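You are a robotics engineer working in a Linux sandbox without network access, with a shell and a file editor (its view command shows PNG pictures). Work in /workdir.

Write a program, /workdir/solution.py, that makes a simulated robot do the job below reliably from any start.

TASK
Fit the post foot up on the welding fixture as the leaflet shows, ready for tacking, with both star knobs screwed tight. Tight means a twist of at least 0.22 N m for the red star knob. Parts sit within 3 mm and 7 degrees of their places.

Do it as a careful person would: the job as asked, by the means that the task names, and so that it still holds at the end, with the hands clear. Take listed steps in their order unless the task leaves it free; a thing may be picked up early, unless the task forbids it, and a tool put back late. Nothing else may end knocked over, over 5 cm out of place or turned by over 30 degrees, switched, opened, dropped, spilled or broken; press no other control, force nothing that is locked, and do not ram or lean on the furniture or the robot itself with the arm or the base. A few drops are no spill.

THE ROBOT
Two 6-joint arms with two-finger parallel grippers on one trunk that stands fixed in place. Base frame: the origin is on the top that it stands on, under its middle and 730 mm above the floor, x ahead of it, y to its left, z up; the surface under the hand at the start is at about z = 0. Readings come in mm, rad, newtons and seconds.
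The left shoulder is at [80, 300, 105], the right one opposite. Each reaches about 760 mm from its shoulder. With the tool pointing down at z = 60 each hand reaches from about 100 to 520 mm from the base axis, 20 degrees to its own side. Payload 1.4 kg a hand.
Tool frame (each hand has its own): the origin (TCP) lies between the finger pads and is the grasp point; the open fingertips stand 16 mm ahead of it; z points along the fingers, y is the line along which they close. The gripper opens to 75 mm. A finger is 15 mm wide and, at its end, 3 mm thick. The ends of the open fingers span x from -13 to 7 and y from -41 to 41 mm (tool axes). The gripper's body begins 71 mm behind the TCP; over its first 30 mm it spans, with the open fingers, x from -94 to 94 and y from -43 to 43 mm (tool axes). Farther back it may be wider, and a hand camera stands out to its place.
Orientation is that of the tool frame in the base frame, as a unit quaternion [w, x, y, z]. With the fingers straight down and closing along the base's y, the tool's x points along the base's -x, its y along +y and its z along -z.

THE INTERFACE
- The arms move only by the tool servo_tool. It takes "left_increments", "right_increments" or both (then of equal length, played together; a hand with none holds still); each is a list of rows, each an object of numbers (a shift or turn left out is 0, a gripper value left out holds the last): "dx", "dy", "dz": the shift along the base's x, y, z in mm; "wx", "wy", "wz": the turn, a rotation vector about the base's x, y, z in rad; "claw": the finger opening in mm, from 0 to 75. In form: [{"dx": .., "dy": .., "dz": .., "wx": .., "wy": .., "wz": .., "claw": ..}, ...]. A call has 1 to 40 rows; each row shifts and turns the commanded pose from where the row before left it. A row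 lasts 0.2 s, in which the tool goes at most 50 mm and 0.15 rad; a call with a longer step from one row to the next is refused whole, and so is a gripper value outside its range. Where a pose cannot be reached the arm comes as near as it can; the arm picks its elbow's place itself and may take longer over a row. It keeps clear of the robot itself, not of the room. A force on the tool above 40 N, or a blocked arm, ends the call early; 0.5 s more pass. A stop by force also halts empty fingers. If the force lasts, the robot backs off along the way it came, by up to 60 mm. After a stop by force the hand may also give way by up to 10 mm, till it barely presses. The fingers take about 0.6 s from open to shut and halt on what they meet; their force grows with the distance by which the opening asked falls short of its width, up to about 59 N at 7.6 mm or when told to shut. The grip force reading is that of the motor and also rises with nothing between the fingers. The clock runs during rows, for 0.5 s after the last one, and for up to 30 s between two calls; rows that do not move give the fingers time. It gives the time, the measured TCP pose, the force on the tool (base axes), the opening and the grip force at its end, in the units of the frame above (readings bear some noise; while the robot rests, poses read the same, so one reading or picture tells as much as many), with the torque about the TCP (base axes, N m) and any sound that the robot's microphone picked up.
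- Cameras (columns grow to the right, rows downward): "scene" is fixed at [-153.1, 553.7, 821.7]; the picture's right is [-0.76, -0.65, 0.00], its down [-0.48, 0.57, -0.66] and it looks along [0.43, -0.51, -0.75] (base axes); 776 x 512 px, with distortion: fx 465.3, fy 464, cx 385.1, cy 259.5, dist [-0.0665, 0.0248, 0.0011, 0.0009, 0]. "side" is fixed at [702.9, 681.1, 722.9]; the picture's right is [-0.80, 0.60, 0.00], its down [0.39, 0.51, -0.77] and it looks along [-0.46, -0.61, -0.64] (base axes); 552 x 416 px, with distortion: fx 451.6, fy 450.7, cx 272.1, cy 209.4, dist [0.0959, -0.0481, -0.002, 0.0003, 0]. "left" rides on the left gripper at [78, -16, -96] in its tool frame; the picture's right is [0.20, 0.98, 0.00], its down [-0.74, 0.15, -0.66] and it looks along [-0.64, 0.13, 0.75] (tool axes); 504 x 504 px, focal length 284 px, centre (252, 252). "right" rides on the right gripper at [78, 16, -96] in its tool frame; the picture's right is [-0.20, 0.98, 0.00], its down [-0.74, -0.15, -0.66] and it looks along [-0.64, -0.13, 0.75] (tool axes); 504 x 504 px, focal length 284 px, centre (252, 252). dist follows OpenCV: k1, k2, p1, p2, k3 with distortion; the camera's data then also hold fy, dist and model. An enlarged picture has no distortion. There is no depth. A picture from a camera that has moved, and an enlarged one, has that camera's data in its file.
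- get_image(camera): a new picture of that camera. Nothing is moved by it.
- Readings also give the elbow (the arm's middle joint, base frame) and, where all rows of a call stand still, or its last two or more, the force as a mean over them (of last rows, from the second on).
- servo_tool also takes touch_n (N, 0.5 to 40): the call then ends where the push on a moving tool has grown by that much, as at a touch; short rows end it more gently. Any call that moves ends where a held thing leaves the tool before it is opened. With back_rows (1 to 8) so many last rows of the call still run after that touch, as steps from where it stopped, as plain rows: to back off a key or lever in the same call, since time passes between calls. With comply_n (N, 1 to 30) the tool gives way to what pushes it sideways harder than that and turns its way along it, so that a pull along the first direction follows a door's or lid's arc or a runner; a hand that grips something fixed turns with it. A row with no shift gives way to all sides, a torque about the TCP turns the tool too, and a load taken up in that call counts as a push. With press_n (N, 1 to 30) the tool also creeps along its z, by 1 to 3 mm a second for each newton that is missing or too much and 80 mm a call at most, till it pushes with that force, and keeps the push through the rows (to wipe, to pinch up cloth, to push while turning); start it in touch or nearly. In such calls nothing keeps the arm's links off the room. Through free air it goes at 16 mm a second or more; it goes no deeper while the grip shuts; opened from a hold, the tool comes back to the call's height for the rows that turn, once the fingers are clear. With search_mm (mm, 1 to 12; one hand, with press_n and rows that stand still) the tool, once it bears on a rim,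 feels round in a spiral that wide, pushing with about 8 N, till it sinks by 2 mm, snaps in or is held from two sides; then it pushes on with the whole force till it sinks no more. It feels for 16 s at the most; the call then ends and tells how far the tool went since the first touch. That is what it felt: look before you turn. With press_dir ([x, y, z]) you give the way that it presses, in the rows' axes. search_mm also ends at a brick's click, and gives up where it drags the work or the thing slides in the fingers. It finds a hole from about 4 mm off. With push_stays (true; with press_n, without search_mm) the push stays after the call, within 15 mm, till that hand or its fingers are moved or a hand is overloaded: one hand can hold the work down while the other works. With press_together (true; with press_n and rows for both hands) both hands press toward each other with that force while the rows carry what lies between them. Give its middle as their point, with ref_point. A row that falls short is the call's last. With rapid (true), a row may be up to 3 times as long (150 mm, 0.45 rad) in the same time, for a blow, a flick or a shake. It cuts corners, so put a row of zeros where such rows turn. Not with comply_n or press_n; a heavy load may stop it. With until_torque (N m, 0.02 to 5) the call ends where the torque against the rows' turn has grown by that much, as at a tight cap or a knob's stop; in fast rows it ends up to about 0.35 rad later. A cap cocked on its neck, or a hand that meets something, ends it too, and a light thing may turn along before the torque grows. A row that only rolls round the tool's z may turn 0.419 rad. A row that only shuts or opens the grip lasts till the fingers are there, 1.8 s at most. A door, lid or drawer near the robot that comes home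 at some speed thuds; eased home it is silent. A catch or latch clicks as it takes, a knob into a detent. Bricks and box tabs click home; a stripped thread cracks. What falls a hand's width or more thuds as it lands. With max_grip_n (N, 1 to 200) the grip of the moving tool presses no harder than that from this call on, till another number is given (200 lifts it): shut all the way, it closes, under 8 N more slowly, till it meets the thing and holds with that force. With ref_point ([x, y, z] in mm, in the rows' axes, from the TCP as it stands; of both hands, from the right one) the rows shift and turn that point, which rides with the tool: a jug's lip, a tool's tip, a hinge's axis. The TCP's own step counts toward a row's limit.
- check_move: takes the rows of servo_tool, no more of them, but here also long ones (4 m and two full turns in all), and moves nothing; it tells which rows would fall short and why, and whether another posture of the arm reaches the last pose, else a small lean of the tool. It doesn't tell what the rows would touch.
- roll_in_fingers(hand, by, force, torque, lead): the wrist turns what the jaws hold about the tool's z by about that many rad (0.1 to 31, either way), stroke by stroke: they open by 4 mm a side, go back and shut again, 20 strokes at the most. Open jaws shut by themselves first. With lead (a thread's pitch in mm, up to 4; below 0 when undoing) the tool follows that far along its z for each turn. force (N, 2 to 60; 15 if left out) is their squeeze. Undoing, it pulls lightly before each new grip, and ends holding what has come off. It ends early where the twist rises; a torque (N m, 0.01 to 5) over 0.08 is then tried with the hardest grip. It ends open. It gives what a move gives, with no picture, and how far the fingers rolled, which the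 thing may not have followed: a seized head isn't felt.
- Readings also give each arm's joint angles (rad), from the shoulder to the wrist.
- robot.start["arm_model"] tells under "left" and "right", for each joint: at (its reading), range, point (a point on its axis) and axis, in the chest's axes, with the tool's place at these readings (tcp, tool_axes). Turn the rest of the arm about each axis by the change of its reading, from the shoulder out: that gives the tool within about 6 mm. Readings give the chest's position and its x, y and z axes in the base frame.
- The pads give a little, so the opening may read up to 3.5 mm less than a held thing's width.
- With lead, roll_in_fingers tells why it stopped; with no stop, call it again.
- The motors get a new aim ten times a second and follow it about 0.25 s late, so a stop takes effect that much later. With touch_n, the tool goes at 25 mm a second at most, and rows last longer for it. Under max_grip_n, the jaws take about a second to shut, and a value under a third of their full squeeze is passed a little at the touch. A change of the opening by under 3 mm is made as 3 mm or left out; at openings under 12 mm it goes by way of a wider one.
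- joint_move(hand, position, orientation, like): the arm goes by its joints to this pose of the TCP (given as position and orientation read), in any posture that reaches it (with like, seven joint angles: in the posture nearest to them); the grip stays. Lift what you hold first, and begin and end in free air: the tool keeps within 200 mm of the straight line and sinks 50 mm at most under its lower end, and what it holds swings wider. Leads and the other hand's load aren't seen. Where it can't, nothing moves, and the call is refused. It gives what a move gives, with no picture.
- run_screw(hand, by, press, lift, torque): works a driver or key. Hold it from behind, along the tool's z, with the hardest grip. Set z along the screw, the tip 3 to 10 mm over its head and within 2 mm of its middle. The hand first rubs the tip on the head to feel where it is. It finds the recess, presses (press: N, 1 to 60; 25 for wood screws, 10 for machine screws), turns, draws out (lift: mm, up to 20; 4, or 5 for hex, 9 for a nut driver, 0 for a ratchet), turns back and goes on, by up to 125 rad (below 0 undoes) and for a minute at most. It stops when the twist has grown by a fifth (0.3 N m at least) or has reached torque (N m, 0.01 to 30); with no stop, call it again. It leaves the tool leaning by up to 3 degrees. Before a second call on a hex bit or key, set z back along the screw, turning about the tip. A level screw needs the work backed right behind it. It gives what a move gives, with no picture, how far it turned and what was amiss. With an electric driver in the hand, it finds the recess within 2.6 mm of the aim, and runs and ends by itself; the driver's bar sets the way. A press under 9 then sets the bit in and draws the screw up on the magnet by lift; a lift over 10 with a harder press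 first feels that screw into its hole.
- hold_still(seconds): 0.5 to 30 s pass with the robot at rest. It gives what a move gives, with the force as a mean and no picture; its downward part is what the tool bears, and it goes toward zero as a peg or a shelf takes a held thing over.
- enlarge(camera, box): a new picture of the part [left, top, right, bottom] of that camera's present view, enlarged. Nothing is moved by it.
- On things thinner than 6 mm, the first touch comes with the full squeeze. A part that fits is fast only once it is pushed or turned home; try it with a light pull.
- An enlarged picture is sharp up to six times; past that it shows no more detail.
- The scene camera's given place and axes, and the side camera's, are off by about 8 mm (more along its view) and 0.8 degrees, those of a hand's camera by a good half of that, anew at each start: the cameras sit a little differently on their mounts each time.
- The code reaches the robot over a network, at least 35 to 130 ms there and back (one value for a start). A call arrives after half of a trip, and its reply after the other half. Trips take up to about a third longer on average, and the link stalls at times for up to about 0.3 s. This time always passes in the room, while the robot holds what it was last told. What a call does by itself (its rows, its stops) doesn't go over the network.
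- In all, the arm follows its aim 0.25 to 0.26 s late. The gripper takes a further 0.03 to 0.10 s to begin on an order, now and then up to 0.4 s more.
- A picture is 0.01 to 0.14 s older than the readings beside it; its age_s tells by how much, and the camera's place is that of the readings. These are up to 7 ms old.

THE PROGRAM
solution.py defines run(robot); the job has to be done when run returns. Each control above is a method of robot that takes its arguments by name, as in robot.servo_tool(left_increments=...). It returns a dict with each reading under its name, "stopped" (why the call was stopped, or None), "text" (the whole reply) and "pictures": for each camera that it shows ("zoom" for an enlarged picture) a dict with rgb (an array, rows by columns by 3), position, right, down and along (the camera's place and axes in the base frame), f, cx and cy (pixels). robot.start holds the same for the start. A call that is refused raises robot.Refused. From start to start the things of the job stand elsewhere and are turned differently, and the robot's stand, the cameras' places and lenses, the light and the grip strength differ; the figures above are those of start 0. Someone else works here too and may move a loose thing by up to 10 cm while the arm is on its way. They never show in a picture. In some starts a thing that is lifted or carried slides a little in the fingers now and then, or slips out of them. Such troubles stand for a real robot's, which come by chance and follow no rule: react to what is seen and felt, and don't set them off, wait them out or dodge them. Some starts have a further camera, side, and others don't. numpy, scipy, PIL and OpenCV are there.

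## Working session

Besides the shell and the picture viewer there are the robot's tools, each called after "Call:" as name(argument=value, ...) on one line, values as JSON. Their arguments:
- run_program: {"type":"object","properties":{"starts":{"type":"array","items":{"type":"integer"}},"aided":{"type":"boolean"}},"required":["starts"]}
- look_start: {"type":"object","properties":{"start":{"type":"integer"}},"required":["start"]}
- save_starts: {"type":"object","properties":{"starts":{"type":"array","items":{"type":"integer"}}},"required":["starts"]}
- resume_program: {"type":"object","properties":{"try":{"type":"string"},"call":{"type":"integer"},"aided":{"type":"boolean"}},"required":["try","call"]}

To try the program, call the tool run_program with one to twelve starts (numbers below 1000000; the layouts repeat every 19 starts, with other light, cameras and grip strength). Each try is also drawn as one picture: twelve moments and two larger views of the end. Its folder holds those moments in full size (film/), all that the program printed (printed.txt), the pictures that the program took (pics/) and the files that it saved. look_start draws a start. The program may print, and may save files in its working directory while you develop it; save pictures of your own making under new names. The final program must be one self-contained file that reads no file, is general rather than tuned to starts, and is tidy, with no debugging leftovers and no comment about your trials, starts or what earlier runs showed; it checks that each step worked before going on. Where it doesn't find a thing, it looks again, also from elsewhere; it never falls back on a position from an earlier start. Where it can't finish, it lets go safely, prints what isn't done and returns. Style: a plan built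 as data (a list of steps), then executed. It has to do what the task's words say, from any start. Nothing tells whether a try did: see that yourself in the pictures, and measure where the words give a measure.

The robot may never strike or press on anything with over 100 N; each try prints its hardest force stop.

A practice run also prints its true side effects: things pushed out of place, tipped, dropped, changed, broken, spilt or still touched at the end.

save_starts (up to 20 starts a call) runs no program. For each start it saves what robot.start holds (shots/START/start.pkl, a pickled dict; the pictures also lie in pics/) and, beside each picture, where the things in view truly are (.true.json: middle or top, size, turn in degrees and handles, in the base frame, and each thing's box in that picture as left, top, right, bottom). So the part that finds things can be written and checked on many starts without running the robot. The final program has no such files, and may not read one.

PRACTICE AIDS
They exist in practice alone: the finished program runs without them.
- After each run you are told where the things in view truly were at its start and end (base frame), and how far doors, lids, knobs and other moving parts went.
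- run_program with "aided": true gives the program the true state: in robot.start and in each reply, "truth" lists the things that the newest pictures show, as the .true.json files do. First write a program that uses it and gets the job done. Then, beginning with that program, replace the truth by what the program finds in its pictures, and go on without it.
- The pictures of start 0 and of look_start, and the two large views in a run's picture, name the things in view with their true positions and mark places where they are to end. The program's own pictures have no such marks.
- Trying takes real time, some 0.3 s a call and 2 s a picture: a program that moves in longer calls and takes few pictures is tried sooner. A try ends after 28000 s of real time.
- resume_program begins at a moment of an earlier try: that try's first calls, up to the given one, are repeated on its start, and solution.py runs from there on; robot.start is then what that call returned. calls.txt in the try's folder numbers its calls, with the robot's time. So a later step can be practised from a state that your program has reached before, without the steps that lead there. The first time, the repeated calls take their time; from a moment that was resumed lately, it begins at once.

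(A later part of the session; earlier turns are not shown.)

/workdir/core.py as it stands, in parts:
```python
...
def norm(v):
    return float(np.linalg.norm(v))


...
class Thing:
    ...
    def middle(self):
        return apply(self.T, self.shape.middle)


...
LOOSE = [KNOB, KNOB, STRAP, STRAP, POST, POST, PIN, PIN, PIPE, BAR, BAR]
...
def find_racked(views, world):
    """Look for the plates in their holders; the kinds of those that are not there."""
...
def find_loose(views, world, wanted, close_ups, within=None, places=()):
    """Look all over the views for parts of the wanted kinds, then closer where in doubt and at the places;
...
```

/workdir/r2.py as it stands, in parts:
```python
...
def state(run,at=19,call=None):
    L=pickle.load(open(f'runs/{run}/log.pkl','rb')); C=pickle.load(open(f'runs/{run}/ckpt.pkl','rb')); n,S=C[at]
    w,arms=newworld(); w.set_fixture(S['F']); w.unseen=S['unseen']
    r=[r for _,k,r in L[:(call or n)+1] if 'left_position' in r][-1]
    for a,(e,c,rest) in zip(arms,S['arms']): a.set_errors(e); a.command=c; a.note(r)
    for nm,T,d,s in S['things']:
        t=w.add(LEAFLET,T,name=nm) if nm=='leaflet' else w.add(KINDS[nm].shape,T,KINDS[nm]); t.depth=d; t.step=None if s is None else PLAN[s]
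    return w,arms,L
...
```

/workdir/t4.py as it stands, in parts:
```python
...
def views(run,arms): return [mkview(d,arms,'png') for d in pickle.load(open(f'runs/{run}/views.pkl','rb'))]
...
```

```bash
cd /workdir && cat src/a_math.py src/b_kin.py src/c_shape.py
```

```text
"""Fits the post foot up on the welding fixture with two arms, guided by the cameras."""
import collections
import contextlib
import functools
import itertools
import math

import cv2
import numpy as np
from scipy.spatial import ConvexHull

cv2.setNumThreads(1)

# ---------------------------------------------------------------- poses (mm, rad; 4 x 4 matrices)

EX, EY, EZ = np.eye(3)
DEG = math.pi / 180
SPIN = np.array([np.cross(np.eye(3), axis) for axis in np.eye(3)])


def unit(v):
    v = np.asarray(v, float)
    return v / np.maximum(np.linalg.norm(v, axis=-1, keepdims=True), 1e-12)


def norm(v):
    return float(np.linalg.norm(v))


def rot(vector):
    return cv2.Rodrigues(np.asarray(vector, float).reshape(3, 1))[0]


def rotvec(R):
    axis = np.array([R[2, 1] - R[1, 2], R[0, 2] - R[2, 0], R[1, 0] - R[0, 1]]) / 2
    sine, cosine = norm(axis), (np.trace(R) - 1) / 2
    if sine < 1e-6:
        return axis if cosine > 0 else cv2.Rodrigues(np.ascontiguousarray(R))[0].ravel()
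    return axis / sine * math.atan2(sine, cosine)


def pose(p=(0, 0, 0), R=None):
    T = np.eye(4)
    T[:3, 3] = p
    if R is not None:
        T[:3, :3] = R
    return T


def shift(x=0., y=0., z=0.):
    return pose((x, y, z))


def turn(axis, degrees):
    return pose(R=rot(np.asarray(axis, float) * degrees * DEG))


def inv(T):
    return pose(-T[:3, :3].T @ T[:3, 3], T[:3, :3].T)


def apply(T, points):
    """The points carried by one pose, or by each of a stack of poses."""
    return np.asarray(points) @ np.swapaxes(T[..., :3, :3], -1, -2) + (T[:3, 3] if T.ndim == 2 else T[..., None, :3, 3])


def nudge(T, d):
    """T shifted by d[:3] and turned by d[3:] about its own origin, in the outer frame's axes."""
    return pose(T[:3, 3] + d[:3], rot(d[3:]) @ T[:3, :3])


def gap(A, B):
    """The nudge that takes pose A to pose B."""
    return np.r_[B[:3, 3] - A[:3, 3], rotvec(B[:3, :3] @ A[:3, :3].T)]


def align(a, b):
    """The least rotation that takes direction a to direction b."""
    axis = np.cross(a, b)
    if norm(axis) < 1e-9 and np.dot(a, b) < 0:
        return rot(unit(np.cross(a, EX if abs(a[0]) < .9 else EY)) * math.pi)
    return rot(unit(axis) * math.atan2(norm(axis), np.dot(a, b)))


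def plumb(T):
    """T with its z set straight up or straight down, whichever is nearer."""
    return pose(T[:3, 3], align(T[:3, 2], EZ * np.sign(T[2, 2])) @ T[:3, :3])


def orthonormal(M):
    u, _, vt = np.linalg.svd(M)
    return u @ vt


def from_quaternion(q):
    v = np.asarray(q[1:], float)
    return rot(unit(v) * 2 * math.atan2(norm(v), q[0]))


def cross(a, b):
    a, b = np.asarray(a), np.asarray(b)
    return np.stack([a[..., 1] * b[..., 2] - a[..., 2] * b[..., 1], a[..., 2] * b[..., 0] - a[..., 0] * b[..., 2],
                     a[..., 0] * b[..., 1] - a[..., 1] * b[..., 0]], -1)


def dot(a, b):
    return np.einsum("...i,...i->...", a, b)


def wrap(angle):
    return (angle + math.pi) % (2 * math.pi) - math.pi


def yaws(count):
    return np.array([turn(EZ, 360 * i / count) for i in range(count)])


SAME = np.eye(4)
DOWN = turn(EY, 180)


# ---------------------------------------------------------------- arm kinematics

SIDE = {"left": 1, "right": -1}
LINKS = np.array([[0, 0, 0], [20.4, 0, 105], [0, 0, 264], [-60, 0, 244.6], [0, 0, 74], [0, 0, 0], [44, 0, 166.2]])
AXES = np.array([EZ, EY, EY, EY, EX, EZ])
SPINS = [np.cross(np.eye(3), axis) for axis in AXES]
LOW = np.array([-2.55, -1.536, .42, -1.536, -1.536, -2.059])
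HIGH = np.array([2.55, 2.059, 3.054, 1.536, 1.536, 2.059])


def shoulder(hand):
    return np.array([60., 300. * SIDE[hand], 0.])


def chain(hand, q):
    """Tool pose, and a point on each joint's axis with that axis; for one set of angles or a stack of them."""
    p, R = shoulder(hand) + np.zeros(q.shape[:-1] + (3,)), np.eye(3)
    sines, cosines = np.sin(q)[..., None, None], np.cos(q)[..., None, None]
    points, axes = [], []
    for j, K in enumerate(SPINS):
        p = p + R @ LINKS[j]
        R = R @ (np.eye(3) + sines[..., j, :, :] * K + (1 - cosines[..., j, :, :]) * (K @ K))
        points.append(p)
        axes.append(R @ AXES[j])
    T = np.zeros(q.shape[:-1] + (4, 4))
    T[..., :3, :3], T[..., :3, 3], T[..., 3, 3] = R, p + R @ LINKS[6], 1
    return T, np.stack(points, -2), np.stack(axes, -2)


def forward(hand, q):
    return chain(hand, q)[0]


def joints(hand, T):
    """Joint angles for one tool pose or a stack of them; not a number where it is too far away."""
    R = T[..., :3, :3]
    w = T[..., :3, 3] - R @ LINKS[6] - shoulder(hand)
    yaw = np.arctan2(w[..., 1], w[..., 0])
    c, s = np.cos(yaw)[..., None], np.sin(yaw)[..., None]
    out, across = c * R[..., 0, :] + s * R[..., 1, :], c * R[..., 1, :] - s * R[..., 0, :]
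    pitch = (np.arctan2(out[..., 2], R[..., 2, 2]) + 1) % (2 * math.pi) - 1
    r = np.hypot(w[..., 0], w[..., 1]) - LINKS[1, 0] - LINKS[4, 2] * np.sin(pitch)
    z = w[..., 2] - LINKS[1, 2] - LINKS[4, 2] * np.cos(pitch)
    upper, fore = LINKS[2, 2], norm(LINKS[3])
    with np.errstate(invalid="ignore"):
        bend = np.arccos((r * r + z * z - upper ** 2 - fore ** 2) / (2 * upper * fore))
    lift = np.arctan2(r, z) - np.arctan2(fore * np.sin(bend), upper + fore * np.cos(bend))
    elbow = bend - math.atan2(LINKS[3, 0], LINKS[3, 2])
    return np.stack([yaw, lift, elbow, pitch - lift - elbow, -np.arcsin(np.clip(across[..., 2], -1, 1)),
                     np.arctan2(across[..., 0], across[..., 1])], -1)


def slack(q):
    """How far the joints are from their nearest stop, or the wrist from the foot's axis; below zero out of reach."""
    pitches = np.cumsum(q[..., 1:4], -1)
    wrist = LINKS[1, 0] + np.sin(pitches) @ LINKS[2:5, 2] + np.cos(pitches) @ LINKS[2:5, 0]
    return np.nan_to_num(np.minimum(np.minimum(q - LOW, HIGH - q).min(-1), (wrist - 45) / 300), nan=-1.)


# ---------------------------------------------------------------- solid models

def rectangle(width, depth, x=0., y=0.):
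    return np.array([[-1, -1], [1, -1], [1, 1], [-1, 1]]) * [width / 2, depth / 2] + [x, y]


def circle(radius, x=0., y=0., sides=24):
    a = (np.arange(sides) + .5) * 2 * math.pi / sides
    return np.c_[x + radius * np.cos(a), y + radius * np.sin(a)]


def mirrored(half):
    """An anticlockwise outline from its right half, listed from the bottom up."""
    half = np.array(half, float)
    return np.r_[half, half[::-1] * [-1, 1]]


class Shape:
    """A rigid thing: points along its edges to match with pictures, convex pieces for hiding and collision."""

    def __init__(self, spacing=1.5):
        self.spacing, self.lines, self.cones, self.pieces = spacing, [], [], []

    def line(self, a, b, face_a, face_b):
        count = max(1, int(norm(b - a) / self.spacing + .37))
        points = a + np.outer((np.arange(count) + .5) / count, b - a)
        self.lines.append(np.c_[points, np.tile(np.r_[(b - a) / count, face_a, face_b], (count, 1))])

    def rim(self, outline, z, up, frame=SAME, hole=False):
        points, R = apply(frame, np.c_[outline, np.full(len(outline), z)]), frame[:3, :3]
        for a, b in zip(points, np.roll(points, -1, 0)):
            self.line(a, b, R[:, 2] * up, unit(cross(b - a, R[:, 2])) * (-1 if hole else 1))

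    def piece(self, outline, z0, z1, frame=SAME):
        self.pieces.append(apply(frame, [(x, y, z) for x, y in outline for z in (z0, z1)]))

    def prism(self, outline, z0, z1, holes=(), pieces=None, frame=SAME):
        for z, up in ((z0, -1), (z1, 1)):
            self.rim(outline, z, up, frame)
            for hole in holes:
                self.rim(hole, z, up, frame, hole=True)
        sides = unit(np.roll(outline, -1, 0) - outline)
        outward = np.c_[sides[:, 1], -sides[:, 0], np.zeros(len(sides))] @ frame[:3, :3].T
        for i, (x, y) in enumerate(outline):
            if sides[i - 1, 0] * sides[i, 1] - sides[i - 1, 1] * sides[i, 0] > .45:
                self.line(*apply(frame, [(x, y, z0), (x, y, z1)]), outward[i - 1], outward[i])
        for part in [outline] if pieces is None else pieces:
            self.piece(part, z0, z1, frame)
        return self

    def lathe(self, profile, x=0., y=0.):
        """A convex turned piece; its profile is (radius, z) from the bottom up."""
        profile = np.array(profile, float)
        steps = np.diff(np.r_[[[0, profile[0, 1]]], profile, [[0, profile[-1, 1]]]], axis=0)
        faces = unit(np.c_[steps[:, 1], -steps[:, 0]])
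        for (r, z), below, above in zip(profile, faces, faces[1:]):
            count = max(8, int(2 * math.pi * r / self.spacing + .37))
            out = np.c_[circle(1, sides=count), np.zeros(count)]
            self.lines.append(np.c_[out * r + [x, y, z], cross(EZ, out) * 2 * math.pi * r / count,
                                    out * below[0] + EZ * below[1], out * above[0] + EZ * above[1]])
        self.cones += [(x, y, *a, *b) for a, b in zip(profile, profile[1:])]
        self.pieces.append(np.array([(u, v, z) for r, z in profile for u, v in circle(r, x, y, 12)]))
        return self

    def loft(self, sections):
        """A piece through a row of cross sections, each a loop of corners; the first is its free end."""
        sections = np.array(sections, float)
        for i, (a, b) in enumerate(zip(sections, sections[1:])):
            faces = unit(cross(np.roll(b, -1, 0) - a, b - np.roll(a, -1, 0)))
            faces *= np.sign(dot(faces, a + np.roll(a, -1, 0) - 2 * a.mean(0)))[:, None]
            for k in range(len(a)):
                self.line(a[k], b[k], faces[k - 1], faces[k])
                if i == 0:
                    self.line(a[k - 1], a[k], faces[k - 1], EZ * np.sign(a[0, 2] - b[0, 2]))
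            self.pieces.append(np.r_[a, b])
        return self

    def finish(self):
        self.samples = np.concatenate(self.lines) if self.lines else np.zeros((0, 12))
        hulls = [np.unique(ConvexHull(p).equations.round(4), axis=0) for p in self.pieces]
        self.planes = np.concatenate(hulls)
        self.starts = np.cumsum([0] + [len(h) for h in hulls[:-1]])
        self.corners = np.concatenate(self.pieces)
        self.low, self.high = self.corners.min(0), self.corners.max(0)
        self.middle = (self.low + self.high) / 2
        self.radius = np.linalg.norm(self.corners - self.middle, axis=1).max()
        return self

    def edges(self, eye):
        """Edge points facing the eye: place, step along the edge, outward direction, and whether on the outline."""
        P, step, a, b = np.split(self.samples, 4, axis=1)
        sight = unit(eye - P)
        fa, fb = dot(a, sight), dot(b, sight)
        seen = np.maximum(fa, fb) > .03
        rows = [np.c_[P, step, unit(a + b), np.minimum(fa, fb) < .03][seen]]
        for x, y, r0, z0, r1, z1 in self.cones:
            toward, slope = eye[:2] - [x, y], (r1 - r0) / (z1 - z0)
            cosine = (r0 + slope * (eye[2] - z0)) / max(norm(toward), 1e-6)
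            if abs(cosine) < 1:
                count = max(1, int((z1 - z0) / self.spacing + .37))
                for angle in math.atan2(toward[1], toward[0]) + math.acos(cosine) * np.array([1, -1]):
                    out = np.array([math.cos(angle), math.sin(angle), 0])
                    along = (out * (r1 - r0) + EZ * (z1 - z0)) / count
                    points = out * r0 + [x, y, z0] + np.outer(np.arange(count) + .5, along)
                    rows.append(np.c_[points, np.tile(np.r_[along, unit(out - EZ * slope), 1], (count, 1))])
        return np.concatenate(rows)

    def distance(self, points):
        """About how far the points are outside; below zero inside."""
        heights = points @ self.planes[:, :3].T + self.planes[:, 3]
        return np.maximum.reduceat(heights, self.starts, axis=-1).min(-1)

    def hides(self, points, eye, margin=0.):
        """Which points the eye cannot see for this shape, grown by the margin."""
        ray = points - eye
        t = np.clip(ray @ (self.middle - eye) / dot(ray, ray), 0, 1)
        near = np.linalg.norm(eye + ray * t[:, None] - self.middle, axis=1) < self.radius + 2 * margin + 1
        hidden = np.zeros(len(points), bool)
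        if near.any():
            start = (points[near] @ self.planes[:, :3].T + self.planes[:, 3] - margin).astype(np.float32)
            end = (self.planes[:, :3] @ eye + self.planes[:, 3] - margin).astype(np.float32)
            t = start / (start - end + 1e-9)
            enter = np.where(start > 0, np.where(end > 0, 2, t), 0)
            leave = np.where((end > 0) & (start <= 0), t, 1)
            hidden[near] = (np.maximum.reduceat(enter, self.starts, axis=1)
                            < np.minimum.reduceat(leave, self.starts, axis=1)).any(1)
        return hidden


class Rod:
    """A link of an arm, as a round-ended rod between two points."""

    def __init__(self, a, b, girth):
        self.a, self.b, self.girth = a, b, girth
        self.middle, self.radius = (a + b) / 2, np.linalg.norm(b - a, axis=-1) / 2 + girth

    def distance(self, points):
        a, along = self.a[..., None, :], (self.b - self.a)[..., None, :]
        t = np.clip(dot(points - a, along) / dot(along, along), 0, 1)
        return np.linalg.norm(points - a - t[..., None] * along, axis=-1) - self.girth

    def hides(self, points, eye, margin=0.):
        ray, centres = points - eye, np.linspace(self.a, self.b, 8) - eye
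        squared, along = dot(ray, ray)[:, None], ray @ centres.T
        t = np.clip(along / squared, 0, 1)
        return (t * t * squared - 2 * t * along + dot(centres, centres) < (self.girth + margin) ** 2).any(1)
```

```bash
cd /workdir && cat src/d_parts.py src/e_vision.py
```

```text
# ---------------------------------------------------------------- the parts, the furniture and the hand

UPRIGHT = pose(R=np.array([EY, EZ, EX]).T)
PEG = [(2.6, -13), (4.2, -11.4), (4.2, 0)]
DECK = 24.
# Colours, as the logarithms of red and of blue over green.
GREEN, YELLOW, BLUE, RED, WOOD = (-.75, -.52), (.3, -1.9), (-.5, .65), (1.15, -.15), (.28, -.37)


def box(x0, x1, y0, y1):
    return np.array([(x0, y0), (x1, y0), (x1, y1), (x0, y1)], float)


def tab(y):
    return [(y - 7, 0), (y - 7, -5.5), (y - 5.5, -7), (y + 5.5, -7), (y + 7, -5.5), (y + 7, 0)]


def plate(outline, pieces, pairs=()):
    """A 5 mm plate standing in the y-z plane; each of the pairs is a piece that it has on both sides."""
    pieces = list(pieces) + [np.array(piece) * [side, 1] for piece in pairs for side in (1, -1)]
    return Shape().prism(np.array(outline, float), -2.5, 2.5, pieces=pieces, frame=UPRIGHT)


def gusset_shape():
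    body = [(-14, 0), (14, 0), (14, 32), (4.3, 32), (-14, 7)]
    return plate(body[:1] + tab(0) + body[1:], [body, tab(0)])


def cheek_shape():
    horn = [(30, 48.3), (28.3, 50), (21.7, 50), (20, 48.3), (20, 25)]
    middle = [(14, 25), (14, 48.3), (12.3, 50)]
    return plate(mirrored(tab(16) + [(30, 0)] + horn + middle), [box(-30, 30, 0, 25), mirrored(middle)],
                 [tab(16), horn + [(30, 25)]])


def web_shape():
    middle, top = [(10.3, 0), (12, 1.7), (12, 25)], [(7, 50), (7, 57.5), (5.5, 59)]
    leg = [(18, 25), (18, 1.7), (19.7, 0), (23.3, 0), (25, 1.7)]
    return plate(mirrored(middle + leg + [(25, 50)] + top), [box(-25, 25, 25, 50), mirrored(middle), mirrored(top)],
                 [leg + [(25, 25)]])


def sole_shape():
    holes = [hole for s in (1, -1) for hole in (circle(5.6, 0, 60 * s), rectangle(6, 15, 0, 35 * s),
                                                rectangle(6, 15, 15, 16 * s), rectangle(6, 15, -15, 16 * s))]
    return Shape().prism(rectangle(50, 160), 0, 8, holes)


def crown_shape():
    return Shape().prism(rectangle(50, 70), 0, 6, [circle(11.3)] + [rectangle(15.3, 6.2, 0, y) for y in (17, -17)])


def knob_shape():
    ring = circle(1, sides=60)
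    star = ring * (16.3 + 1.75 * np.cos((np.arange(60) + .5) * math.pi / 5))[:, None]
    shape = Shape().lathe([(10, 0), (10, 9.3)])
    for outline, z, up in ((star, 9.3, -1), (star, 20.3, 1), (star - 1.64 * ring, 22.2, 1)):
        shape.rim(outline, z, up)
    for z, up in ((0, -1), (22.2, 1)):
        shape.rim(circle(4.3), z, up, hole=True)
    for first in (0, 10, 20):
        shape.piece(star[np.array([-3, -1, 0, 2, 27, 29, 30, 32]) + first], 9.3, 20.3)
    shape.piece(circle(14.7, sides=12), 9.3, 21.6)
    return shape


def pipe_shape():
    shape = Shape().lathe([(9.2, 0), (10.6, 1.4), (10.6, 83.6), (9.2, 85)])
    shape.rim(circle(7.8), 85, 1, hole=True)
    shape.rim(circle(7.8), 0, -1, hole=True)
    return shape


def fixture_shape():
    shape = Shape(2.).prism(rectangle(156, 336), -16.3, 0)
    for i, j in itertools.product(range(-2, 3), range(-5, 6)):
        if (i, abs(j)) == (0, 3):
            shape.lathe([(4, 0), (4, 41.3), (3, 42.5)], 0, 30 * j)
        else:
            shape.rim(circle(4.8, 30 * i, 30 * j, 14), 0, 1, hole=True)
        if (abs(i), abs(j)) in ((0, 2), (0, 4), (1, 1)):
            shape.rim(circle(8.74, 30 * i, 30 * j), 0, 1, hole=True)
    return shape.finish()


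def furniture_shape():
    """The wooden holders that are screwed to the table round the fixture, in the fixture's frame."""
    holders = [(-60, 40, 230, 440, 20), (98, 112, 190, 350, 13), (-55, 45, -445, -225, 18), (102.3, 127.7, -435, -175, 14)]
    shape = Shape(2.)
    for *sides, height in holders:
        shape.prism(box(*sides), -DECK, height - DECK)
    for x, y in itertools.product((-36, 16), (265, 320)):
        shape.rim(circle(5.2, x, y, 14), 20 - DECK, 1, hole=True)
    for x0, x1, y0, y1, _ in holders + [(0, 0, -168, 168, 0)]:
        for y in (y0 - 11, y1 + 11):
            shape.prism(rectangle(23.5, 22, (x0 + x1) / 2, y), -DECK, 3 - DECK)
            shape.piece(circle(4.5, (x0 + x1) / 2, y, 6), -DECK, 6 - DECK)
    return shape.finish()


def stock_shape():
    """The room that the plates take up in their holders, in the fixture's frame; it hides edges and has none."""
    shape = Shape()
    shape.piece(box(88, 142, -432, -173), -10, -2)
    for x, (y0, y1, height) in itertools.product((-33, 23), ((-296, -234, 44), (-369, -317, 41), (-429, -399, 26))):
        shape.piece(box(x - 3, x + 3, y0, y1), -6, height)
    return shape.finish()


def walls_shape():
    """The room's walls along the far side and the right end of the table, in the fixture's frame."""
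    shape = Shape()
    shape.piece(box(-400, 900, -1100, -625), -DECK, 900)
    shape.piece(box(460, 900, -1100, 1100), -DECK, 900)
    return shape.finish()


def mast_shape():
    shape = Shape().lathe([(51, 0), (51, 40)])
    for x0, x1, half, height in ((-34, 34, 34, 58), (-30, 30, 30, 118), (-55, 18, 22, 200), (-140, -15, 22, 450)):
        shape.piece(box(x0, x1, -half, half), 0, height)
    return shape.finish()


class Kind:
    """A sort of part: its shape and colour, into how many like turns it divides about its z, which of its
    directions can point up when it lies free, its grips as (closing axis, width, points between the pads),
    and whether it is the same upside down."""

    def __init__(self, name, shape, colour, turns, ups, grips, flips=False):
        self.name, self.shape, self.colour, self.grips = name, shape.finish(), colour, grips
        self.round, self.symmetries = turns == 24, yaws(turns)
        self.skin = np.r_[shape.corners, shape.edges(np.array([900., 0, 0]))[::4, :3], shape.samples[::6, :3]]
        cloud = np.random.default_rng(0).uniform(shape.low, shape.high, (400, 3))
        self.core = cloud[shape.distance(cloud) < -1.5][:60]
        self.mass = 7.8e-6 * np.prod(shape.high - shape.low) * np.mean(shape.distance(cloud) < 0)
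        self.ups = unit(ups)
        self.rests = [self.resting(up) for up in self.ups]
        self.tumbles = [self.resting((turn(EZ, round_) @ turn(EY, tilt))[:3, 2]) for tilt in range(0, 91 if flips else 181, 18)
                        for round_ in np.arange(0, 360 / turns, 22.5 / max(math.sin(tilt * DEG), .06))]

    def resting(self, up):
        """The pose in which this direction points up and the part touches the table."""
        T = pose(R=align(up, EZ))
        return shift(z=-apply(T, self.shape.corners)[:, 2].min()) @ T


BAR = Kind("rest bar", Shape().prism(rectangle(77.6, 15.1), 0, 13.8).lathe(PEG, 30).lathe(PEG, -30), None, 2, [EZ, EY, -EZ],
           [(EY, 16, [(x, 0, 7.5) for x in (-18, 0, 18)]), (EZ, 14, [(x, 0, 7) for x in (-12, 0, 12)]),
            (EY, 8.4, [(x, 0, -7) for x in (-30, 30)])])
POST = Kind("heel post", Shape().lathe(PEG).lathe([(10, 0), (10, 22)]).lathe([(3.1, 22), (3.1, 26.3), (1.4, 28)]),
            GREEN, 24, [EZ, EX, (-.57, 0, -.82)], [(EY, 20, [(0, 0, z) for z in (4, 11, 17)])])
PIN = Kind("locating pin", Shape().lathe(PEG).lathe([(10, 0), (10, 14)]).lathe([(5.1, 14), (5.1, 26), (2.5, 34)]),
           YELLOW, 24, [EZ, EX, (-.94, 0, -.35)], [(EY, 20, [(0, 0, z) for z in (3, 8)]), (EY, 10.2, [(0, 0, 22)])])
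SOLE = Kind("sole plate", sole_shape(), None, 2, [EZ], [(EX, 50, [(0, y, 4) for y in (-8, 0, 8)])], True)
STRAP = Kind("clamp strap", Shape().prism(box(-11, 11, -21, 39), 0, 11.8, [circle(4.7), circle(3.9, 0, 30)]), BLUE, 1,
             [EZ, EX], [(EX, 22, [(0, y, 6) for y in (-8, 8, 22)]), (EZ, 12, [(0, y, 6) for y in (-12, 15)])], True)
KNOB = Kind("star knob", knob_shape(), RED, 6, [EZ, -EZ, EY, (0, -.8, .6)],
            [(EY, 31, [(0, 0, 15)]), (EX, 36, [(0, 0, 15)])])
GUSSET = Kind("gusset plate", gusset_shape(), None, 1, [EX, -EX],
              [(EX, 5, [(0, 8, 22), (0, 5, 14), (0, -3, 10)]), (EY, 28, [(0, 0, 5.4)])])
CHEEK = Kind("cheek plate", cheek_shape(), None, 2, [EX],
             [(EX, 5, [(0, 0, 38), (0, 0, 28), (0, 20, 14), (0, -20, 14)]), (EY, 60, [(0, 0, 12), (0, 0, 24)]),
              (EZ, 50, [(0, 0, 25)])])
WEB = Kind("web plate", web_shape(), None, 2, [EX],
           [(EX, 5, [(0, 0, 52), (0, 0, 46), (0, -14, 41), (0, 14, 41)]), (EY, 50, [(0, 0, 12), (0, 0, 26)]),
            (EZ, 59, [(0, 0, 29.5)])])
CROWN = Kind("crown plate", crown_shape(), None, 2, [EZ], [(EX, 50, [(0, y, 3) for y in (-10, 0, 10)])], True)
PIPE = Kind("socket pipe", pipe_shape(), None, 24, [EZ, EX], [(EY, 21.2, [(0, 0, z) for z in (22, 42, 66, 74)])], True)
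FIXTURE, FURNITURE, PEGS = fixture_shape(), furniture_shape(), Shape().lathe(PEG, 30).lathe(PEG, -30).finish()

FINGER = [(14, 6, -6.4, -.1, 2.8), (-13.5, 6, -29.7, .75, 7.5), (-40, 6.2, -53.7, 2.55, 18.5), (-57, 10, -69, 2.5, 22)]
MOUNTS = {hand: pose((78.4, -16.2 * s, -96.2), orthonormal(np.array(
    [[.203 * s, .979, 0], [-.7383, .1528 * s, -.657], [-.6432, .1335 * s, .754]]).T)) for hand, s in SIDE.items()}


@functools.lru_cache(None)
def fingers_shape(opening, spacing=2., sections=4):
    """Both fingers, from their sections (z, front x, back x, inner face, outer face)."""
    shape = Shape(spacing)
    for side in (1, -1):
        shape.loft([[(x, side * (opening / 2 + y), z) for x, y in ((front, inner), (front, outer), (back, outer), (back, inner))]
                    for z, front, back, inner, outer in FINGER[:sections]])
    return shape.finish()


@functools.lru_cache(None)
def body_shape(opening):
    """The hand behind its fingers."""
    shape, half = Shape(16.), opening / 2
    for x0, x1, y0, y1, z0, z1 in ((-98, 12, half, half + 22, -71, -57), (-98, 12, -half - 22, -half, -71, -57),
                                   (-94, 4, -46, 46, -90, -66), (-96, -14, -32, 32, -195, -90)):
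        shape.prism(box(x0, x1, y0, y1), z0, z1)
    return shape.finish()


def leaflet_shape(width=420., length=297., lean=27.):
    """The leaflet's stand, with its origin in the middle of the board's foot."""
    board = turn(EY, lean - 90)
    strips = [box(s, s + length / 24, -width / 2, width / 2) for s in np.arange(24) * length / 24]
    shape = Shape(5.).prism(box(0, length, -width / 2, width / 2), -2, 0, pieces=strips, frame=board)
    shape.piece(box(length * math.sin(lean * DEG), 185, -width / 2, width / 2), 0, 150)
    return shape.finish()


LEAFLET = leaflet_shape()


# ---------------------------------------------------------------- pictures and model fitting

def sample(image, uv):
    """The image's values at pixel places of any shape."""
    flat = uv.reshape(-1, 2).astype(np.float32)
    count = len(flat)
    grid = np.zeros((count // 1024 + 1, 1024, 2), np.float32)
    grid.reshape(-1, 2)[:count] = flat
    values = cv2.remap(image, grid, None, cv2.INTER_LINEAR, borderMode=cv2.BORDER_CONSTANT, borderValue=0)
    return values.reshape(-1, *image.shape[2:])[:count].reshape(uv.shape[:-1] + image.shape[2:])


class View:
    """One picture with its lens, the camera's pose T, and the things in the way as (shape, pose, margin)."""

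    def __init__(self, picture):
        self.rgb, self.f = np.ascontiguousarray(picture["rgb"], np.uint8), float(picture["f"])
        self.centre = np.array([picture["cx"], picture["cy"]], float) - .5
        if "dist" in picture:
            lens = np.array([[self.f, 0, self.centre[0]], [0, picture.get("fy", self.f), self.centre[1]], [0, 0, 1]])
            even = np.array([[self.f, 0, self.centre[0]], [0, self.f, self.centre[1]], [0, 0, 1]])
            self.rgb = cv2.undistort(self.rgb, lens, np.array(picture["dist"], float), None, even)
        axes = np.array([picture["right"], picture["down"], picture["along"]], float).T
        self.told = pose(picture["position"], orthonormal(axes))
        self.T, self.size, self.blockers, self.bare = self.told, np.array(self.rgb.shape[1::-1]), [], None

    @property
    def eye(self):
        return self.T[:3, 3]

    def pixels(self, points):
        local = self.T[:3, :3].T @ (points.reshape(-1, 3) - self.eye).T
        uv = local[:2] * (self.f / np.maximum(local[2], 1e-3)) + self.centre[:, None]
        return uv.T.reshape(points.shape[:-1] + (2,))

    def rays(self, uv):
        flat = (np.asarray(uv, float) - self.centre) / self.f
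        return unit(np.concatenate([flat, np.ones_like(flat[..., :1])], -1) @ self.T[:3, :3].T)

    def on_level(self, uv, z):
        rays = self.rays(uv)
        return self.eye + rays * (z - self.eye[2]) / np.minimum(rays[..., 2:], -1e-3)

    def scale(self, point):
        """Pixels to the millimetre at this point."""
        return self.f / max((point - self.eye) @ self.T[:3, 2], 1.)

    def covers(self, points, border=3):
        uv = self.pixels(points)
        return ((uv > border) & (uv < self.size - 1 - border)).all(-1)

    def sees(self, points, blockers=None):
        seen = self.covers(points)
        blockers = self.blockers if blockers is None else blockers
        if seen.any() and blockers:
            ray = points[seen].mean(0) - self.eye
            size = np.linalg.norm(points[seen] - self.eye - ray, axis=1).max()
            middles = np.array([T[:3, :3] @ shape.middle + T[:3, 3] for shape, T, _ in blockers]) - self.eye
            t = np.linspace(0, 1, 25)[:, None]
            clear = (np.linalg.norm(middles - t[..., None] * ray, axis=2) - size * t).min(0) - norm(ray) / 48
            for (shape, T, margin), clearance in zip(blockers, clear):
                if clearance < shape.radius + margin and seen.any():
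                    back = inv(T)
                    seen[seen] = ~shape.hides(apply(back, points[seen]), apply(back, self.eye), margin)
        return seen

    @functools.lru_cache(8)
    def slopes(self):
        """Gradients of brightness and two colour differences, in units of the least that counts as an edge."""
        tone = cv2.LUT(self.rgb, (255 * ((np.arange(256) + 6) / 261) ** .7).astype(np.float32))
        mix = np.array([[.33, .34, .33], [.45, -.45, 0], [.25, .25, -.5]], np.float32)
        tone = cv2.GaussianBlur(cv2.transform(tone, mix), (0, 0), .9)
        gx, gy = cv2.Sobel(tone, -1, 1, 0, scale=.125), cv2.Sobel(tone, -1, 0, 1, scale=.125)
        floor = max(.9, 3.2 * float(np.percentile(np.linalg.norm(gx[::3, ::3], axis=2), 40)))
        return gx / floor, gy / floor

    def sharp(self, least, ratio, sigma):
        """Which pixels lie on edges that are so strong, and that stand out from those round them by this ratio."""
        energy = sum(dot(slope, slope) for slope in self.slopes())
        return energy > np.maximum(least, ratio * cv2.GaussianBlur(energy, (0, 0), sigma))

    def drawn(self, group):
        """Which pixels the edge points of these (shape, pose) pairs fall on."""
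        mask = np.zeros(self.rgb.shape[:2], bool)
        mask[tuple(self.pixels(Outline(self, group, SAME, 9999).points).round().astype(int).T[::-1])] = True
        return mask

    @functools.lru_cache(8)
    def coloured(self, colour):
        """Which pixels have this colour."""
        logs = np.log(cv2.blur(self.rgb, (3, 3)).astype(np.float32) + 4)
        tint = logs[..., ::2] - logs[..., 1:2]
        tint -= np.median(tint[::5, ::5], axis=(0, 1)).clip(-.2, .2)
        along = tint @ unit(colour).astype(np.float32)
        return (along > .42 * norm(colour)) & (along > .92 * np.linalg.norm(tint, axis=2))

    def hidden(self, blockers):
        """Which pixels look at the table through one of the blockers."""
        grid = np.dstack(np.meshgrid(*(np.linspace(4, size - 5, 100) for size in self.size))).reshape(-1, 2)
        coarse = ~self.sees(self.on_level(grid, 0.), blockers).reshape(100, 100)
        return cv2.dilate(cv2.resize(coarse.astype(np.uint8), tuple(self.size.tolist())), np.ones((5, 5))) > 0

    @functools.lru_cache(14)
    def grain(self, sigma):
        """Each pixel's edge direction as a doubled angle, about 1 long on a clear edge, smeared over sigma pixels."""
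        gx, gy = self.slopes()
        xx, yy, xy = dot(gx, gx), dot(gy, gy), dot(gx, gy)
        energy = xx + yy
        around = cv2.GaussianBlur(energy, (0, 0), 2)
        field = np.dstack([xx - yy, 2 * xy]) / (.5 * energy + .7 * around + 1.2)[..., None]
        return cv2.GaussianBlur(field, (0, 0), sigma) * math.hypot(1, sigma / 1.6)

    def peaks(self, uv, normals, reach):
        """Edges across each normal within reach pixels: their offsets, and weights from 0 to 1."""
        steps = np.arange(-math.ceil(reach) - 1, math.ceil(reach) + 1.5)
        places = uv[:, None] + normals[:, None] * steps[:, None]
        gx, gy = (sample(g, places) for g in self.slopes())
        nx, ny = normals[:, 0, None, None], normals[:, 1, None, None]
        across, along = np.linalg.norm(gx * nx + gy * ny, axis=2), np.linalg.norm(gx * ny - gy * nx, axis=2)
        before, here, after = across[:, :-2], across[:, 1:-1], across[:, 2:]
        strength = np.maximum(here - 1.3 * along[:, 1:-1], 0) * (here >= before) * (here > after)
        offsets = steps[1:-1] + np.clip(.5 * (before - after) / np.minimum(before - 2 * here + after, -1e-6), -.5, .5)
        return offsets, strength ** 2 / (strength ** 2 + 1.) * (strength > .35)


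class Outline:
    """The edges of a group of shapes that one view shows, in the frame of the pose T that carries the group."""

    def __init__(self, view, group, T, most=700):
        self.view, rows = view, []
        for shape, place in group:
            whole = T @ place
            edges = shape.edges(apply(inv(whole), view.eye))
            edges = edges[view.covers(apply(whole, edges[:, :3]))]
            R = place[:3, :3].T
            rows.append(np.c_[apply(place, edges[:, :3]), edges[:, 3:6] @ R, edges[:, 6:9] @ R, edges[:, 9]])
        rows = np.concatenate(rows)
        stride = len(rows) // (2 * most) + 1
        rows = rows[::stride]
        own = [(shape, T @ place, 0.) for shape, place in group]
        rows = rows[view.sees(apply(T, rows[:, :3] + .35 * rows[:, 6:9]), own + view.blockers)]
        self.points, self.steps, self.outward, self.outer = rows[:, :3], rows[:, 3:6], rows[:, 6:9], rows[:, 9] > 0
        self.stride = stride

    def project(self, T):
        """Pixel places, normals and lengths of the edge points."""
        uv = self.view.pixels(apply(T, self.points))
        along = (self.view.pixels(apply(T, self.points + .1 * self.steps)) - uv) * 10
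        length = np.linalg.norm(along, axis=1) + 1e-9
        return uv, np.c_[along[:, 1], -along[:, 0]] / length[:, None], np.minimum(length * self.stride, 15)

    def jacobian(self, T, normals):
        """How far each point moves along its normal for a nudge of T."""
        view, points = self.view, apply(T, self.points)
        local = (points - view.eye) @ view.T[:3, :3]
        push = np.c_[normals, -dot(normals, local[:, :2]) / local[:, 2]] * view.f / local[:, 2:] @ view.T[:3, :3].T
        return np.c_[push, cross(points - T[:3, 3], push)]

    def scores(self, T, nudges, blur):
        """How well the edges lie on the picture's for each of many nudges of T."""
        if not len(self.points):
            return np.zeros(len(nudges))
        uv, normals, length = self.project(T)
        pick = slice(None, None, len(uv) // 160 + 1)
        arms = self.points[pick] @ T[:3, :3].T
        spins = (nudges[:, 3:] @ SPIN.reshape(3, 9)).reshape(-1, 3, 3)
        moved = arms @ (np.eye(3) - spins + spins @ spins / 2) + (T[:3, 3] + nudges[:, None, :3])
        field = sample(self.view.grain(2 ** (round(2 * math.log2(max(blur, .7))) / 2)), self.view.pixels(moved))
        nx, ny = normals[pick].T
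        agreement = np.clip(field[..., 0] * (nx * nx - ny * ny) + field[..., 1] * 2 * nx * ny, -.3, 1)
        weight = length[pick] * np.where(self.outer[pick], 1, .7)
        return agreement @ weight / weight.sum()


class Fit:
    """A fitted pose T, the share of its edges found, their length in pixels, and the information on the pose."""

    def __init__(self, T, share=0., length=0., information=np.zeros((6, 6))):
        self.T, self.share, self.length, self.information, self.merit = T, share, length, information, share


def spread(shift_mm, turn_degrees, R=np.eye(3)):
    """The covariance of a nudge, from its deviations along and about the axes R."""
    deviations = np.r_[np.ones(3) * shift_mm, np.ones(3) * turn_degrees * DEG]
    axes = np.kron(np.eye(2), R)
    return axes @ np.diag(deviations ** 2) @ axes.T


def refine(views, group, T, expected, covariance, reaches=(5, 3)):
    """Pull the pose T of a group of shapes onto the views' edges, held toward the expected pose."""
    prior, fit = np.linalg.inv(covariance), Fit(T)
    for round_, reach in enumerate(reaches):
        last = round_ == len(reaches) - 1
        found = []
        for view in views:
            outline = Outline(view, group, T)
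            if len(outline.points):
                uv, normals, length = outline.project(T)
                found.append((outline.jacobian(T, normals), length, *view.peaks(uv, normals, reach),
                              np.where(outline.outer, 1, .6)))
        if not found:
            return Fit(T)
        J, length, offsets, weights, worth = (np.concatenate(x) for x in zip(*found))
        d, pull = np.zeros(6), gap(T, expected)
        for width in np.geomspace(reach / 2, .7 if last else reach / 4, 6):
            miss = offsets - (J @ d)[:, None]
            likely = weights * np.exp(-.5 * (miss / width) ** 2)
            weight = likely.sum(1) / (likely.sum(1) + .25) * length / 30 / max(.45, width / 2) ** 2
            mean = (likely * miss).sum(1) / (likely.sum(1) + 1e-9)
            information = J.T @ (J * weight[:, None])
            d = d + np.linalg.solve(information + prior, J.T @ (weight * mean) + prior @ (pull - d))
        T = nudge(T, d)
        hit = (weights * np.exp(-.5 * ((offsets - (J @ d)[:, None]) / 1.2) ** 2)).max(1)
        fit = Fit(T, float(hit @ (length * worth) / (length @ worth)), float(hit @ length), information)
    return fit


def surprise(T, expected, covariance):
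    """The squared number of deviations by which T is off the expected pose."""
    d = gap(expected, T)
    return float(d @ np.linalg.solve(covariance, d))


NOISE = np.clip(np.random.default_rng(1).normal(size=(1500, 6)), -2.5, 2.5)


def locate(views, group, expected, covariance, tries=3):
    """Search round the expected pose as far as the covariance allows, then refine; the best fit."""
    outlines = [o for o in (Outline(view, group, expected) for view in views) if len(o.points) > 5]
    if not outlines:
        return Fit(expected)
    root = np.linalg.cholesky(covariance)
    motion = np.concatenate([o.jacobian(expected, o.project(expected)[1]) for o in outlines]) @ root
    _, sizes, modes = np.linalg.svd(motion / math.sqrt(len(motion)), full_matrices=False)
    seeds = [np.zeros(6)]
    if sizes[0] > 1.2:
        blur = max(1., np.prod(np.maximum(sizes[:3], 1)) ** (1 / 3) / 3.2)
        cloud = NOISE * 1.15 * np.where(sizes > .6 * blur, 1, 0)
        score = sum(o.scores(expected, cloud @ modes @ root.T, blur) for o in outlines) / len(outlines)
        score = score - .004 * dot(cloud, cloud)
        seeds = []
        for _ in range(tries):
            best = cloud[np.argmax(score)]
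            score = np.where(np.linalg.norm((cloud - best) * sizes, axis=1) < 1.6 * blur, -9, score)
            width = blur
            while width > 1.5:
                near = best + NOISE[:300] * np.minimum(width / np.maximum(sizes, 1e-6), .7) * .8
                width /= 2
                rating = sum(o.scores(expected, near @ modes @ root.T, width) for o in outlines) / len(outlines)
                best = near[np.argmax(rating - .004 * dot(near, near))]
            seeds.append(best @ modes @ root.T)
    fits = [refine(views, group, nudge(expected, seed), expected, covariance) for seed in seeds]
    return max(fits, key=lambda fit: fit.share - .004 * surprise(fit.T, expected, covariance))
```

```bash
cd /workdir && cat t4.py; cat p6.py; cat t13.py; ls runs | tail -32
```

```text
from r2 import *
def views(run,arms): return [mkview(d,arms,'png') for d in pickle.load(open(f'runs/{run}/views.pkl','rb'))]
if __name__=='__main__':
  ims=[]
  for run,p in (('037_start10',(554,338,13)),('037_start4',(551,397,14))):
    w,arms,L=state(run,0); V=views(run,arms); p=np.array(p,float)
    lf=[t for t in w.things if t.name=='leaflet'][0]; print(apply(inv(lf.T),p).round(), fmt(gap(SAME,inv(w.fixture)@lf.T)))
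    for v in best_views(V,p,3):
        it=[(t.shape,t.T) for t in w.things if t.name=='leaflet' or norm(t.middle-p)<5]
        im=draw(v,it,2); c=v.pixels(p)*2; ims.append(cv2.getRectSubPix(im,(440,440),tuple(float(x) for x in c)))
  sheet(ims,3)
# mock run of the Fitter: ideal robot, ideal vision
import sys,os,time
from r2 import *
import core
core.note=lambda *a:None
def quat(R): v=rotvec(R); a=norm(v); return np.r_[np.cos(a/2),unit(v)*np.sin(a/2)]
class Rob:
    Refused=KeyError
    def __init__(s,arms): s.arms=arms; s.T={a.hand:a.reading for a in arms}; s.op={a.hand:75. for a in arms}; s.n=0; s.tw=0
    def reply(s):
        r=dict(stopped=None,text='')
        for h in SIDE: r.update({h+'_position':s.T[h][:3,3],h+'_orientation':quat(s.T[h][:3,:3]),h+'_gripper_width':s.op[h],h+'_contact_force':[0,0,0],h+'_moment':[0,0,s.tw]})
        return r
    def servo_tool(s,**k):
        s.n+=1
        for a in s.arms:
            for row in k.get(a.hand+'_increments',[]):
                s.T[a.hand]=nudge(s.T[a.hand],np.array([row.get(x,0) for x in ROW_KEYS],float))
                if 'claw' in row: s.op[a.hand]=row['claw'] or sys._getframe(3).f_locals.get('width',31)-1
            if k.get(a.hand+'_increments') and sys._getframe(2).f_code.co_name=='send': s.T[a.hand]=a.command
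        if 'until_torque' in k or .2<s.tw<1: s.tw+=.03
        return s.reply()
    def get_image(s,camera,box=None): return dict(pictures={'a':dict(rgb=np.zeros((504,504,3)),f=284,cx=252,cy=252,position=(0,0,0),right=EX,down=EY,along=EZ)})
    enlarge=get_image
def ideal(T): f=Fit(T,.8,500); f.surprise=0; return f
core.settle_on=lambda v,k,T,*a: ideal(T)
core.locate=lambda v,g,T,*a: ideal(T)
core.pegs_up=lambda v,T: T[2,2]<0
old=Fitter.catches
def catches(s,arm,tw): arm.robot.tw=0; old(s,arm,tw); return True
Fitter.catches=catches
for s in eval(sys.argv[1]):
    w,arms,_=state(f'034_start{s}',0); rob=Rob(arms); F=Fitter(arms,w,Survey(arms,w))
    for a in arms: a.robot=rob
    core.note=lambda *a: print(*a) if 'TROUBLE' in str(a[0]) else None
    t=time.time()
    th=F.choose(PLAN[0]); m=next_move(arms,w,th,F.goal(PLAN[0]),13,False); F.pick(th,m,PLAN[0]); m=next_move(arms,w,th,F.goal(PLAN[0]),13,False)
    if m.action=='hand_over': F.hand_over(th,m,PLAN[0])
    F.free_hands(); print(th.middle.round(),th.T[:3,2].round(2),time.time()-t)
    for step in PLAN: F.carry_out(step); print(rob.n,end=' ')
    for a in arms: a.withdraw()
    print(time.time()-t)
import pickle,glob,sys,numpy as np
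NOM={'slotted sole plate':[(0,0,42)],'crown plate':[(0,0,99)],'socket pipe':[(0,0,88.5)],'rest bar':[(0,30,24.5),(0,-30,24.5)],'locating pin':[(0,60,34.5),(0,-60,34.5)],'heel post':[(0,120,31.5),(0,-120,31.5)],
'clamp strap':[(0,99,52),(0,-99,52)],'gusset plate':[(0,35,58.5),(0,-35,58.5)],'cheek plate':[(15,0,67.5),(-15,0,67.5)],'web plate':[(0,17,75.5),(0,-17,75.5)]}
for run in sorted(glob.glob(sys.argv[1])):
    L=pickle.load(open(f'{run}/log.pkl','rb')); T=[r['truth'] for n,k,r in L if r.get('truth')]
    if not T: continue
    F=np.round((pickle.load(open(f'{run}/ckpt.pkl','rb'))[0][1]['F'][:2,3]-[305,-65])/50)*50+[305,-65]
    out=[]; seen={}
    for tr in T[-6:]:
        for t in tr:
            if t['name'] in NOM:
                d=np.array(t['centre'])-np.r_[F,0]-NOM[t['name']]; i=np.linalg.norm(d,axis=1).argmin(); seen[t['name'],i]=(d[i],t['tilt'])
    for (n,i),(d,tilt) in seen.items():
        if np.linalg.norm(d)>1.55 or tilt>0 and tilt<170: out.append(f"{n.split()[-2 if 'plate' in n else -1]} {d[0]:.0f},{d[1]:.0f},{d[2]:.1f} t{tilt}")
    print(run[5:],len(seen),' | '.join(out))
037_start0
037_start10
037_start12
037_start13
037_start14
037_start16
037_start17
037_start18
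037_start4
037_start6
038_start0
038_start1
039_start20
039_start21
039_start22
039_start23
039_start24
039_start27
039_start28
039_start30
039_start33
039_start34
040_start38
040_start40
040_start41
040_start42
040_start44
040_start45
040_start50
040_start51
040_start54
040_start56
```

```bash
cd /workdir && cat > u13.py <<'EOF'
from t4 import *
import core,time,sys
cv2.setNumThreads(1)
for run in sys.argv[1:]:
    w,arms,L=state(run,0); V=views(run,arms); ref=[t for t in w.things if t.kind]; w.things=[t for t in w.things if not t.kind]
    calls=[]; t0=time.time()
    core.note=lambda *a:None
    missing=find_racked(V,w)
    left=find_loose(V,w,missing+LOOSE,lambda c,s:(calls.append(c.round()),[])[1])
    bad=[]
    for t in ref:
        d=min([norm(t.middle-u.middle) for u in w.things if u.kind is t.kind] or [999])
        if d>4: bad.append((t.name,t.middle.round().tolist(),round(d)))
    print(run,len(V),'left',[k.name for k in left],'closeups',len(calls),'bad',bad,round(time.time()-t0),flush=True)
EOF
(python3 u13.py 039_start20 039_start21 039_start22 039_start23 039_start24 > /tmp/a.txt 2>&1 &) ; python3 u13.py 039_start27 039_start28 039_start30 039_start33 039_start34; sleep 20; cat /tmp/a.txt
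```

```text
039_start27 37 left ['socket pipe', 'rest bar'] closeups 5 bad [('rest bar', [444.0, 138.0, 8.0], 170), ('socket pipe', [444.0, -177.0, 42.0], 999)] 85
039_start28 36 left ['socket pipe', 'rest bar', 'rest bar'] closeups 7 bad [('rest bar', [192.0, 43.0, 13.0], 999), ('rest bar', [399.0, 139.0, 13.0], 999), ('socket pipe', [471.0, -241.0, 43.0], 999)] 78
039_start30 37 left ['socket pipe', 'rest bar', 'rest bar'] closeups 7 bad [('rest bar', [502.0, 202.0, 13.0], 999), ('rest bar', [115.0, 138.0, 13.0], 999), ('socket pipe', [501.0, -160.0, 43.0], 999)] 83
039_start33 36 left ['socket pipe'] closeups 3 bad [('socket pipe', [411.0, 158.0, 43.0], 999)] 52
039_start34 37 left ['rest bar'] closeups 5 bad [('rest bar', [268.0, 217.0, 13.0], 328)] 43
039_start20 37 left [] closeups 0 bad [] 44
039_start21 37 left ['rest bar'] closeups 5 bad [('rest bar', [134.0, -113.0, 13.0], 405)] 69
039_start22 36 left ['socket pipe'] closeups 4 bad [('socket pipe', [339.0, 97.0, 43.0], 999)] 60
039_start23 38 left ['rest bar'] closeups 5 bad [('rest bar', [570.0, 323.0, 13.0], 74)] 59
039_start24 36 left ['rest bar', 'rest bar'] closeups 6 bad [('rest bar', [91.0, 22.0, 13.0], 999), ('rest bar', [365.0, 296.0, 13.0], 999)] 70
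```

```bash
cd /workdir && python3 p6.py "[9]" 2>&1 | tail -5
```

```text
[170. -25.  16.] [ 0. -0.  1.] 4.351853847503662
34 44 54 65 78 90 102 126 149 195 242 254 265 276 288 298 309 321 331 23.738920211791992
```

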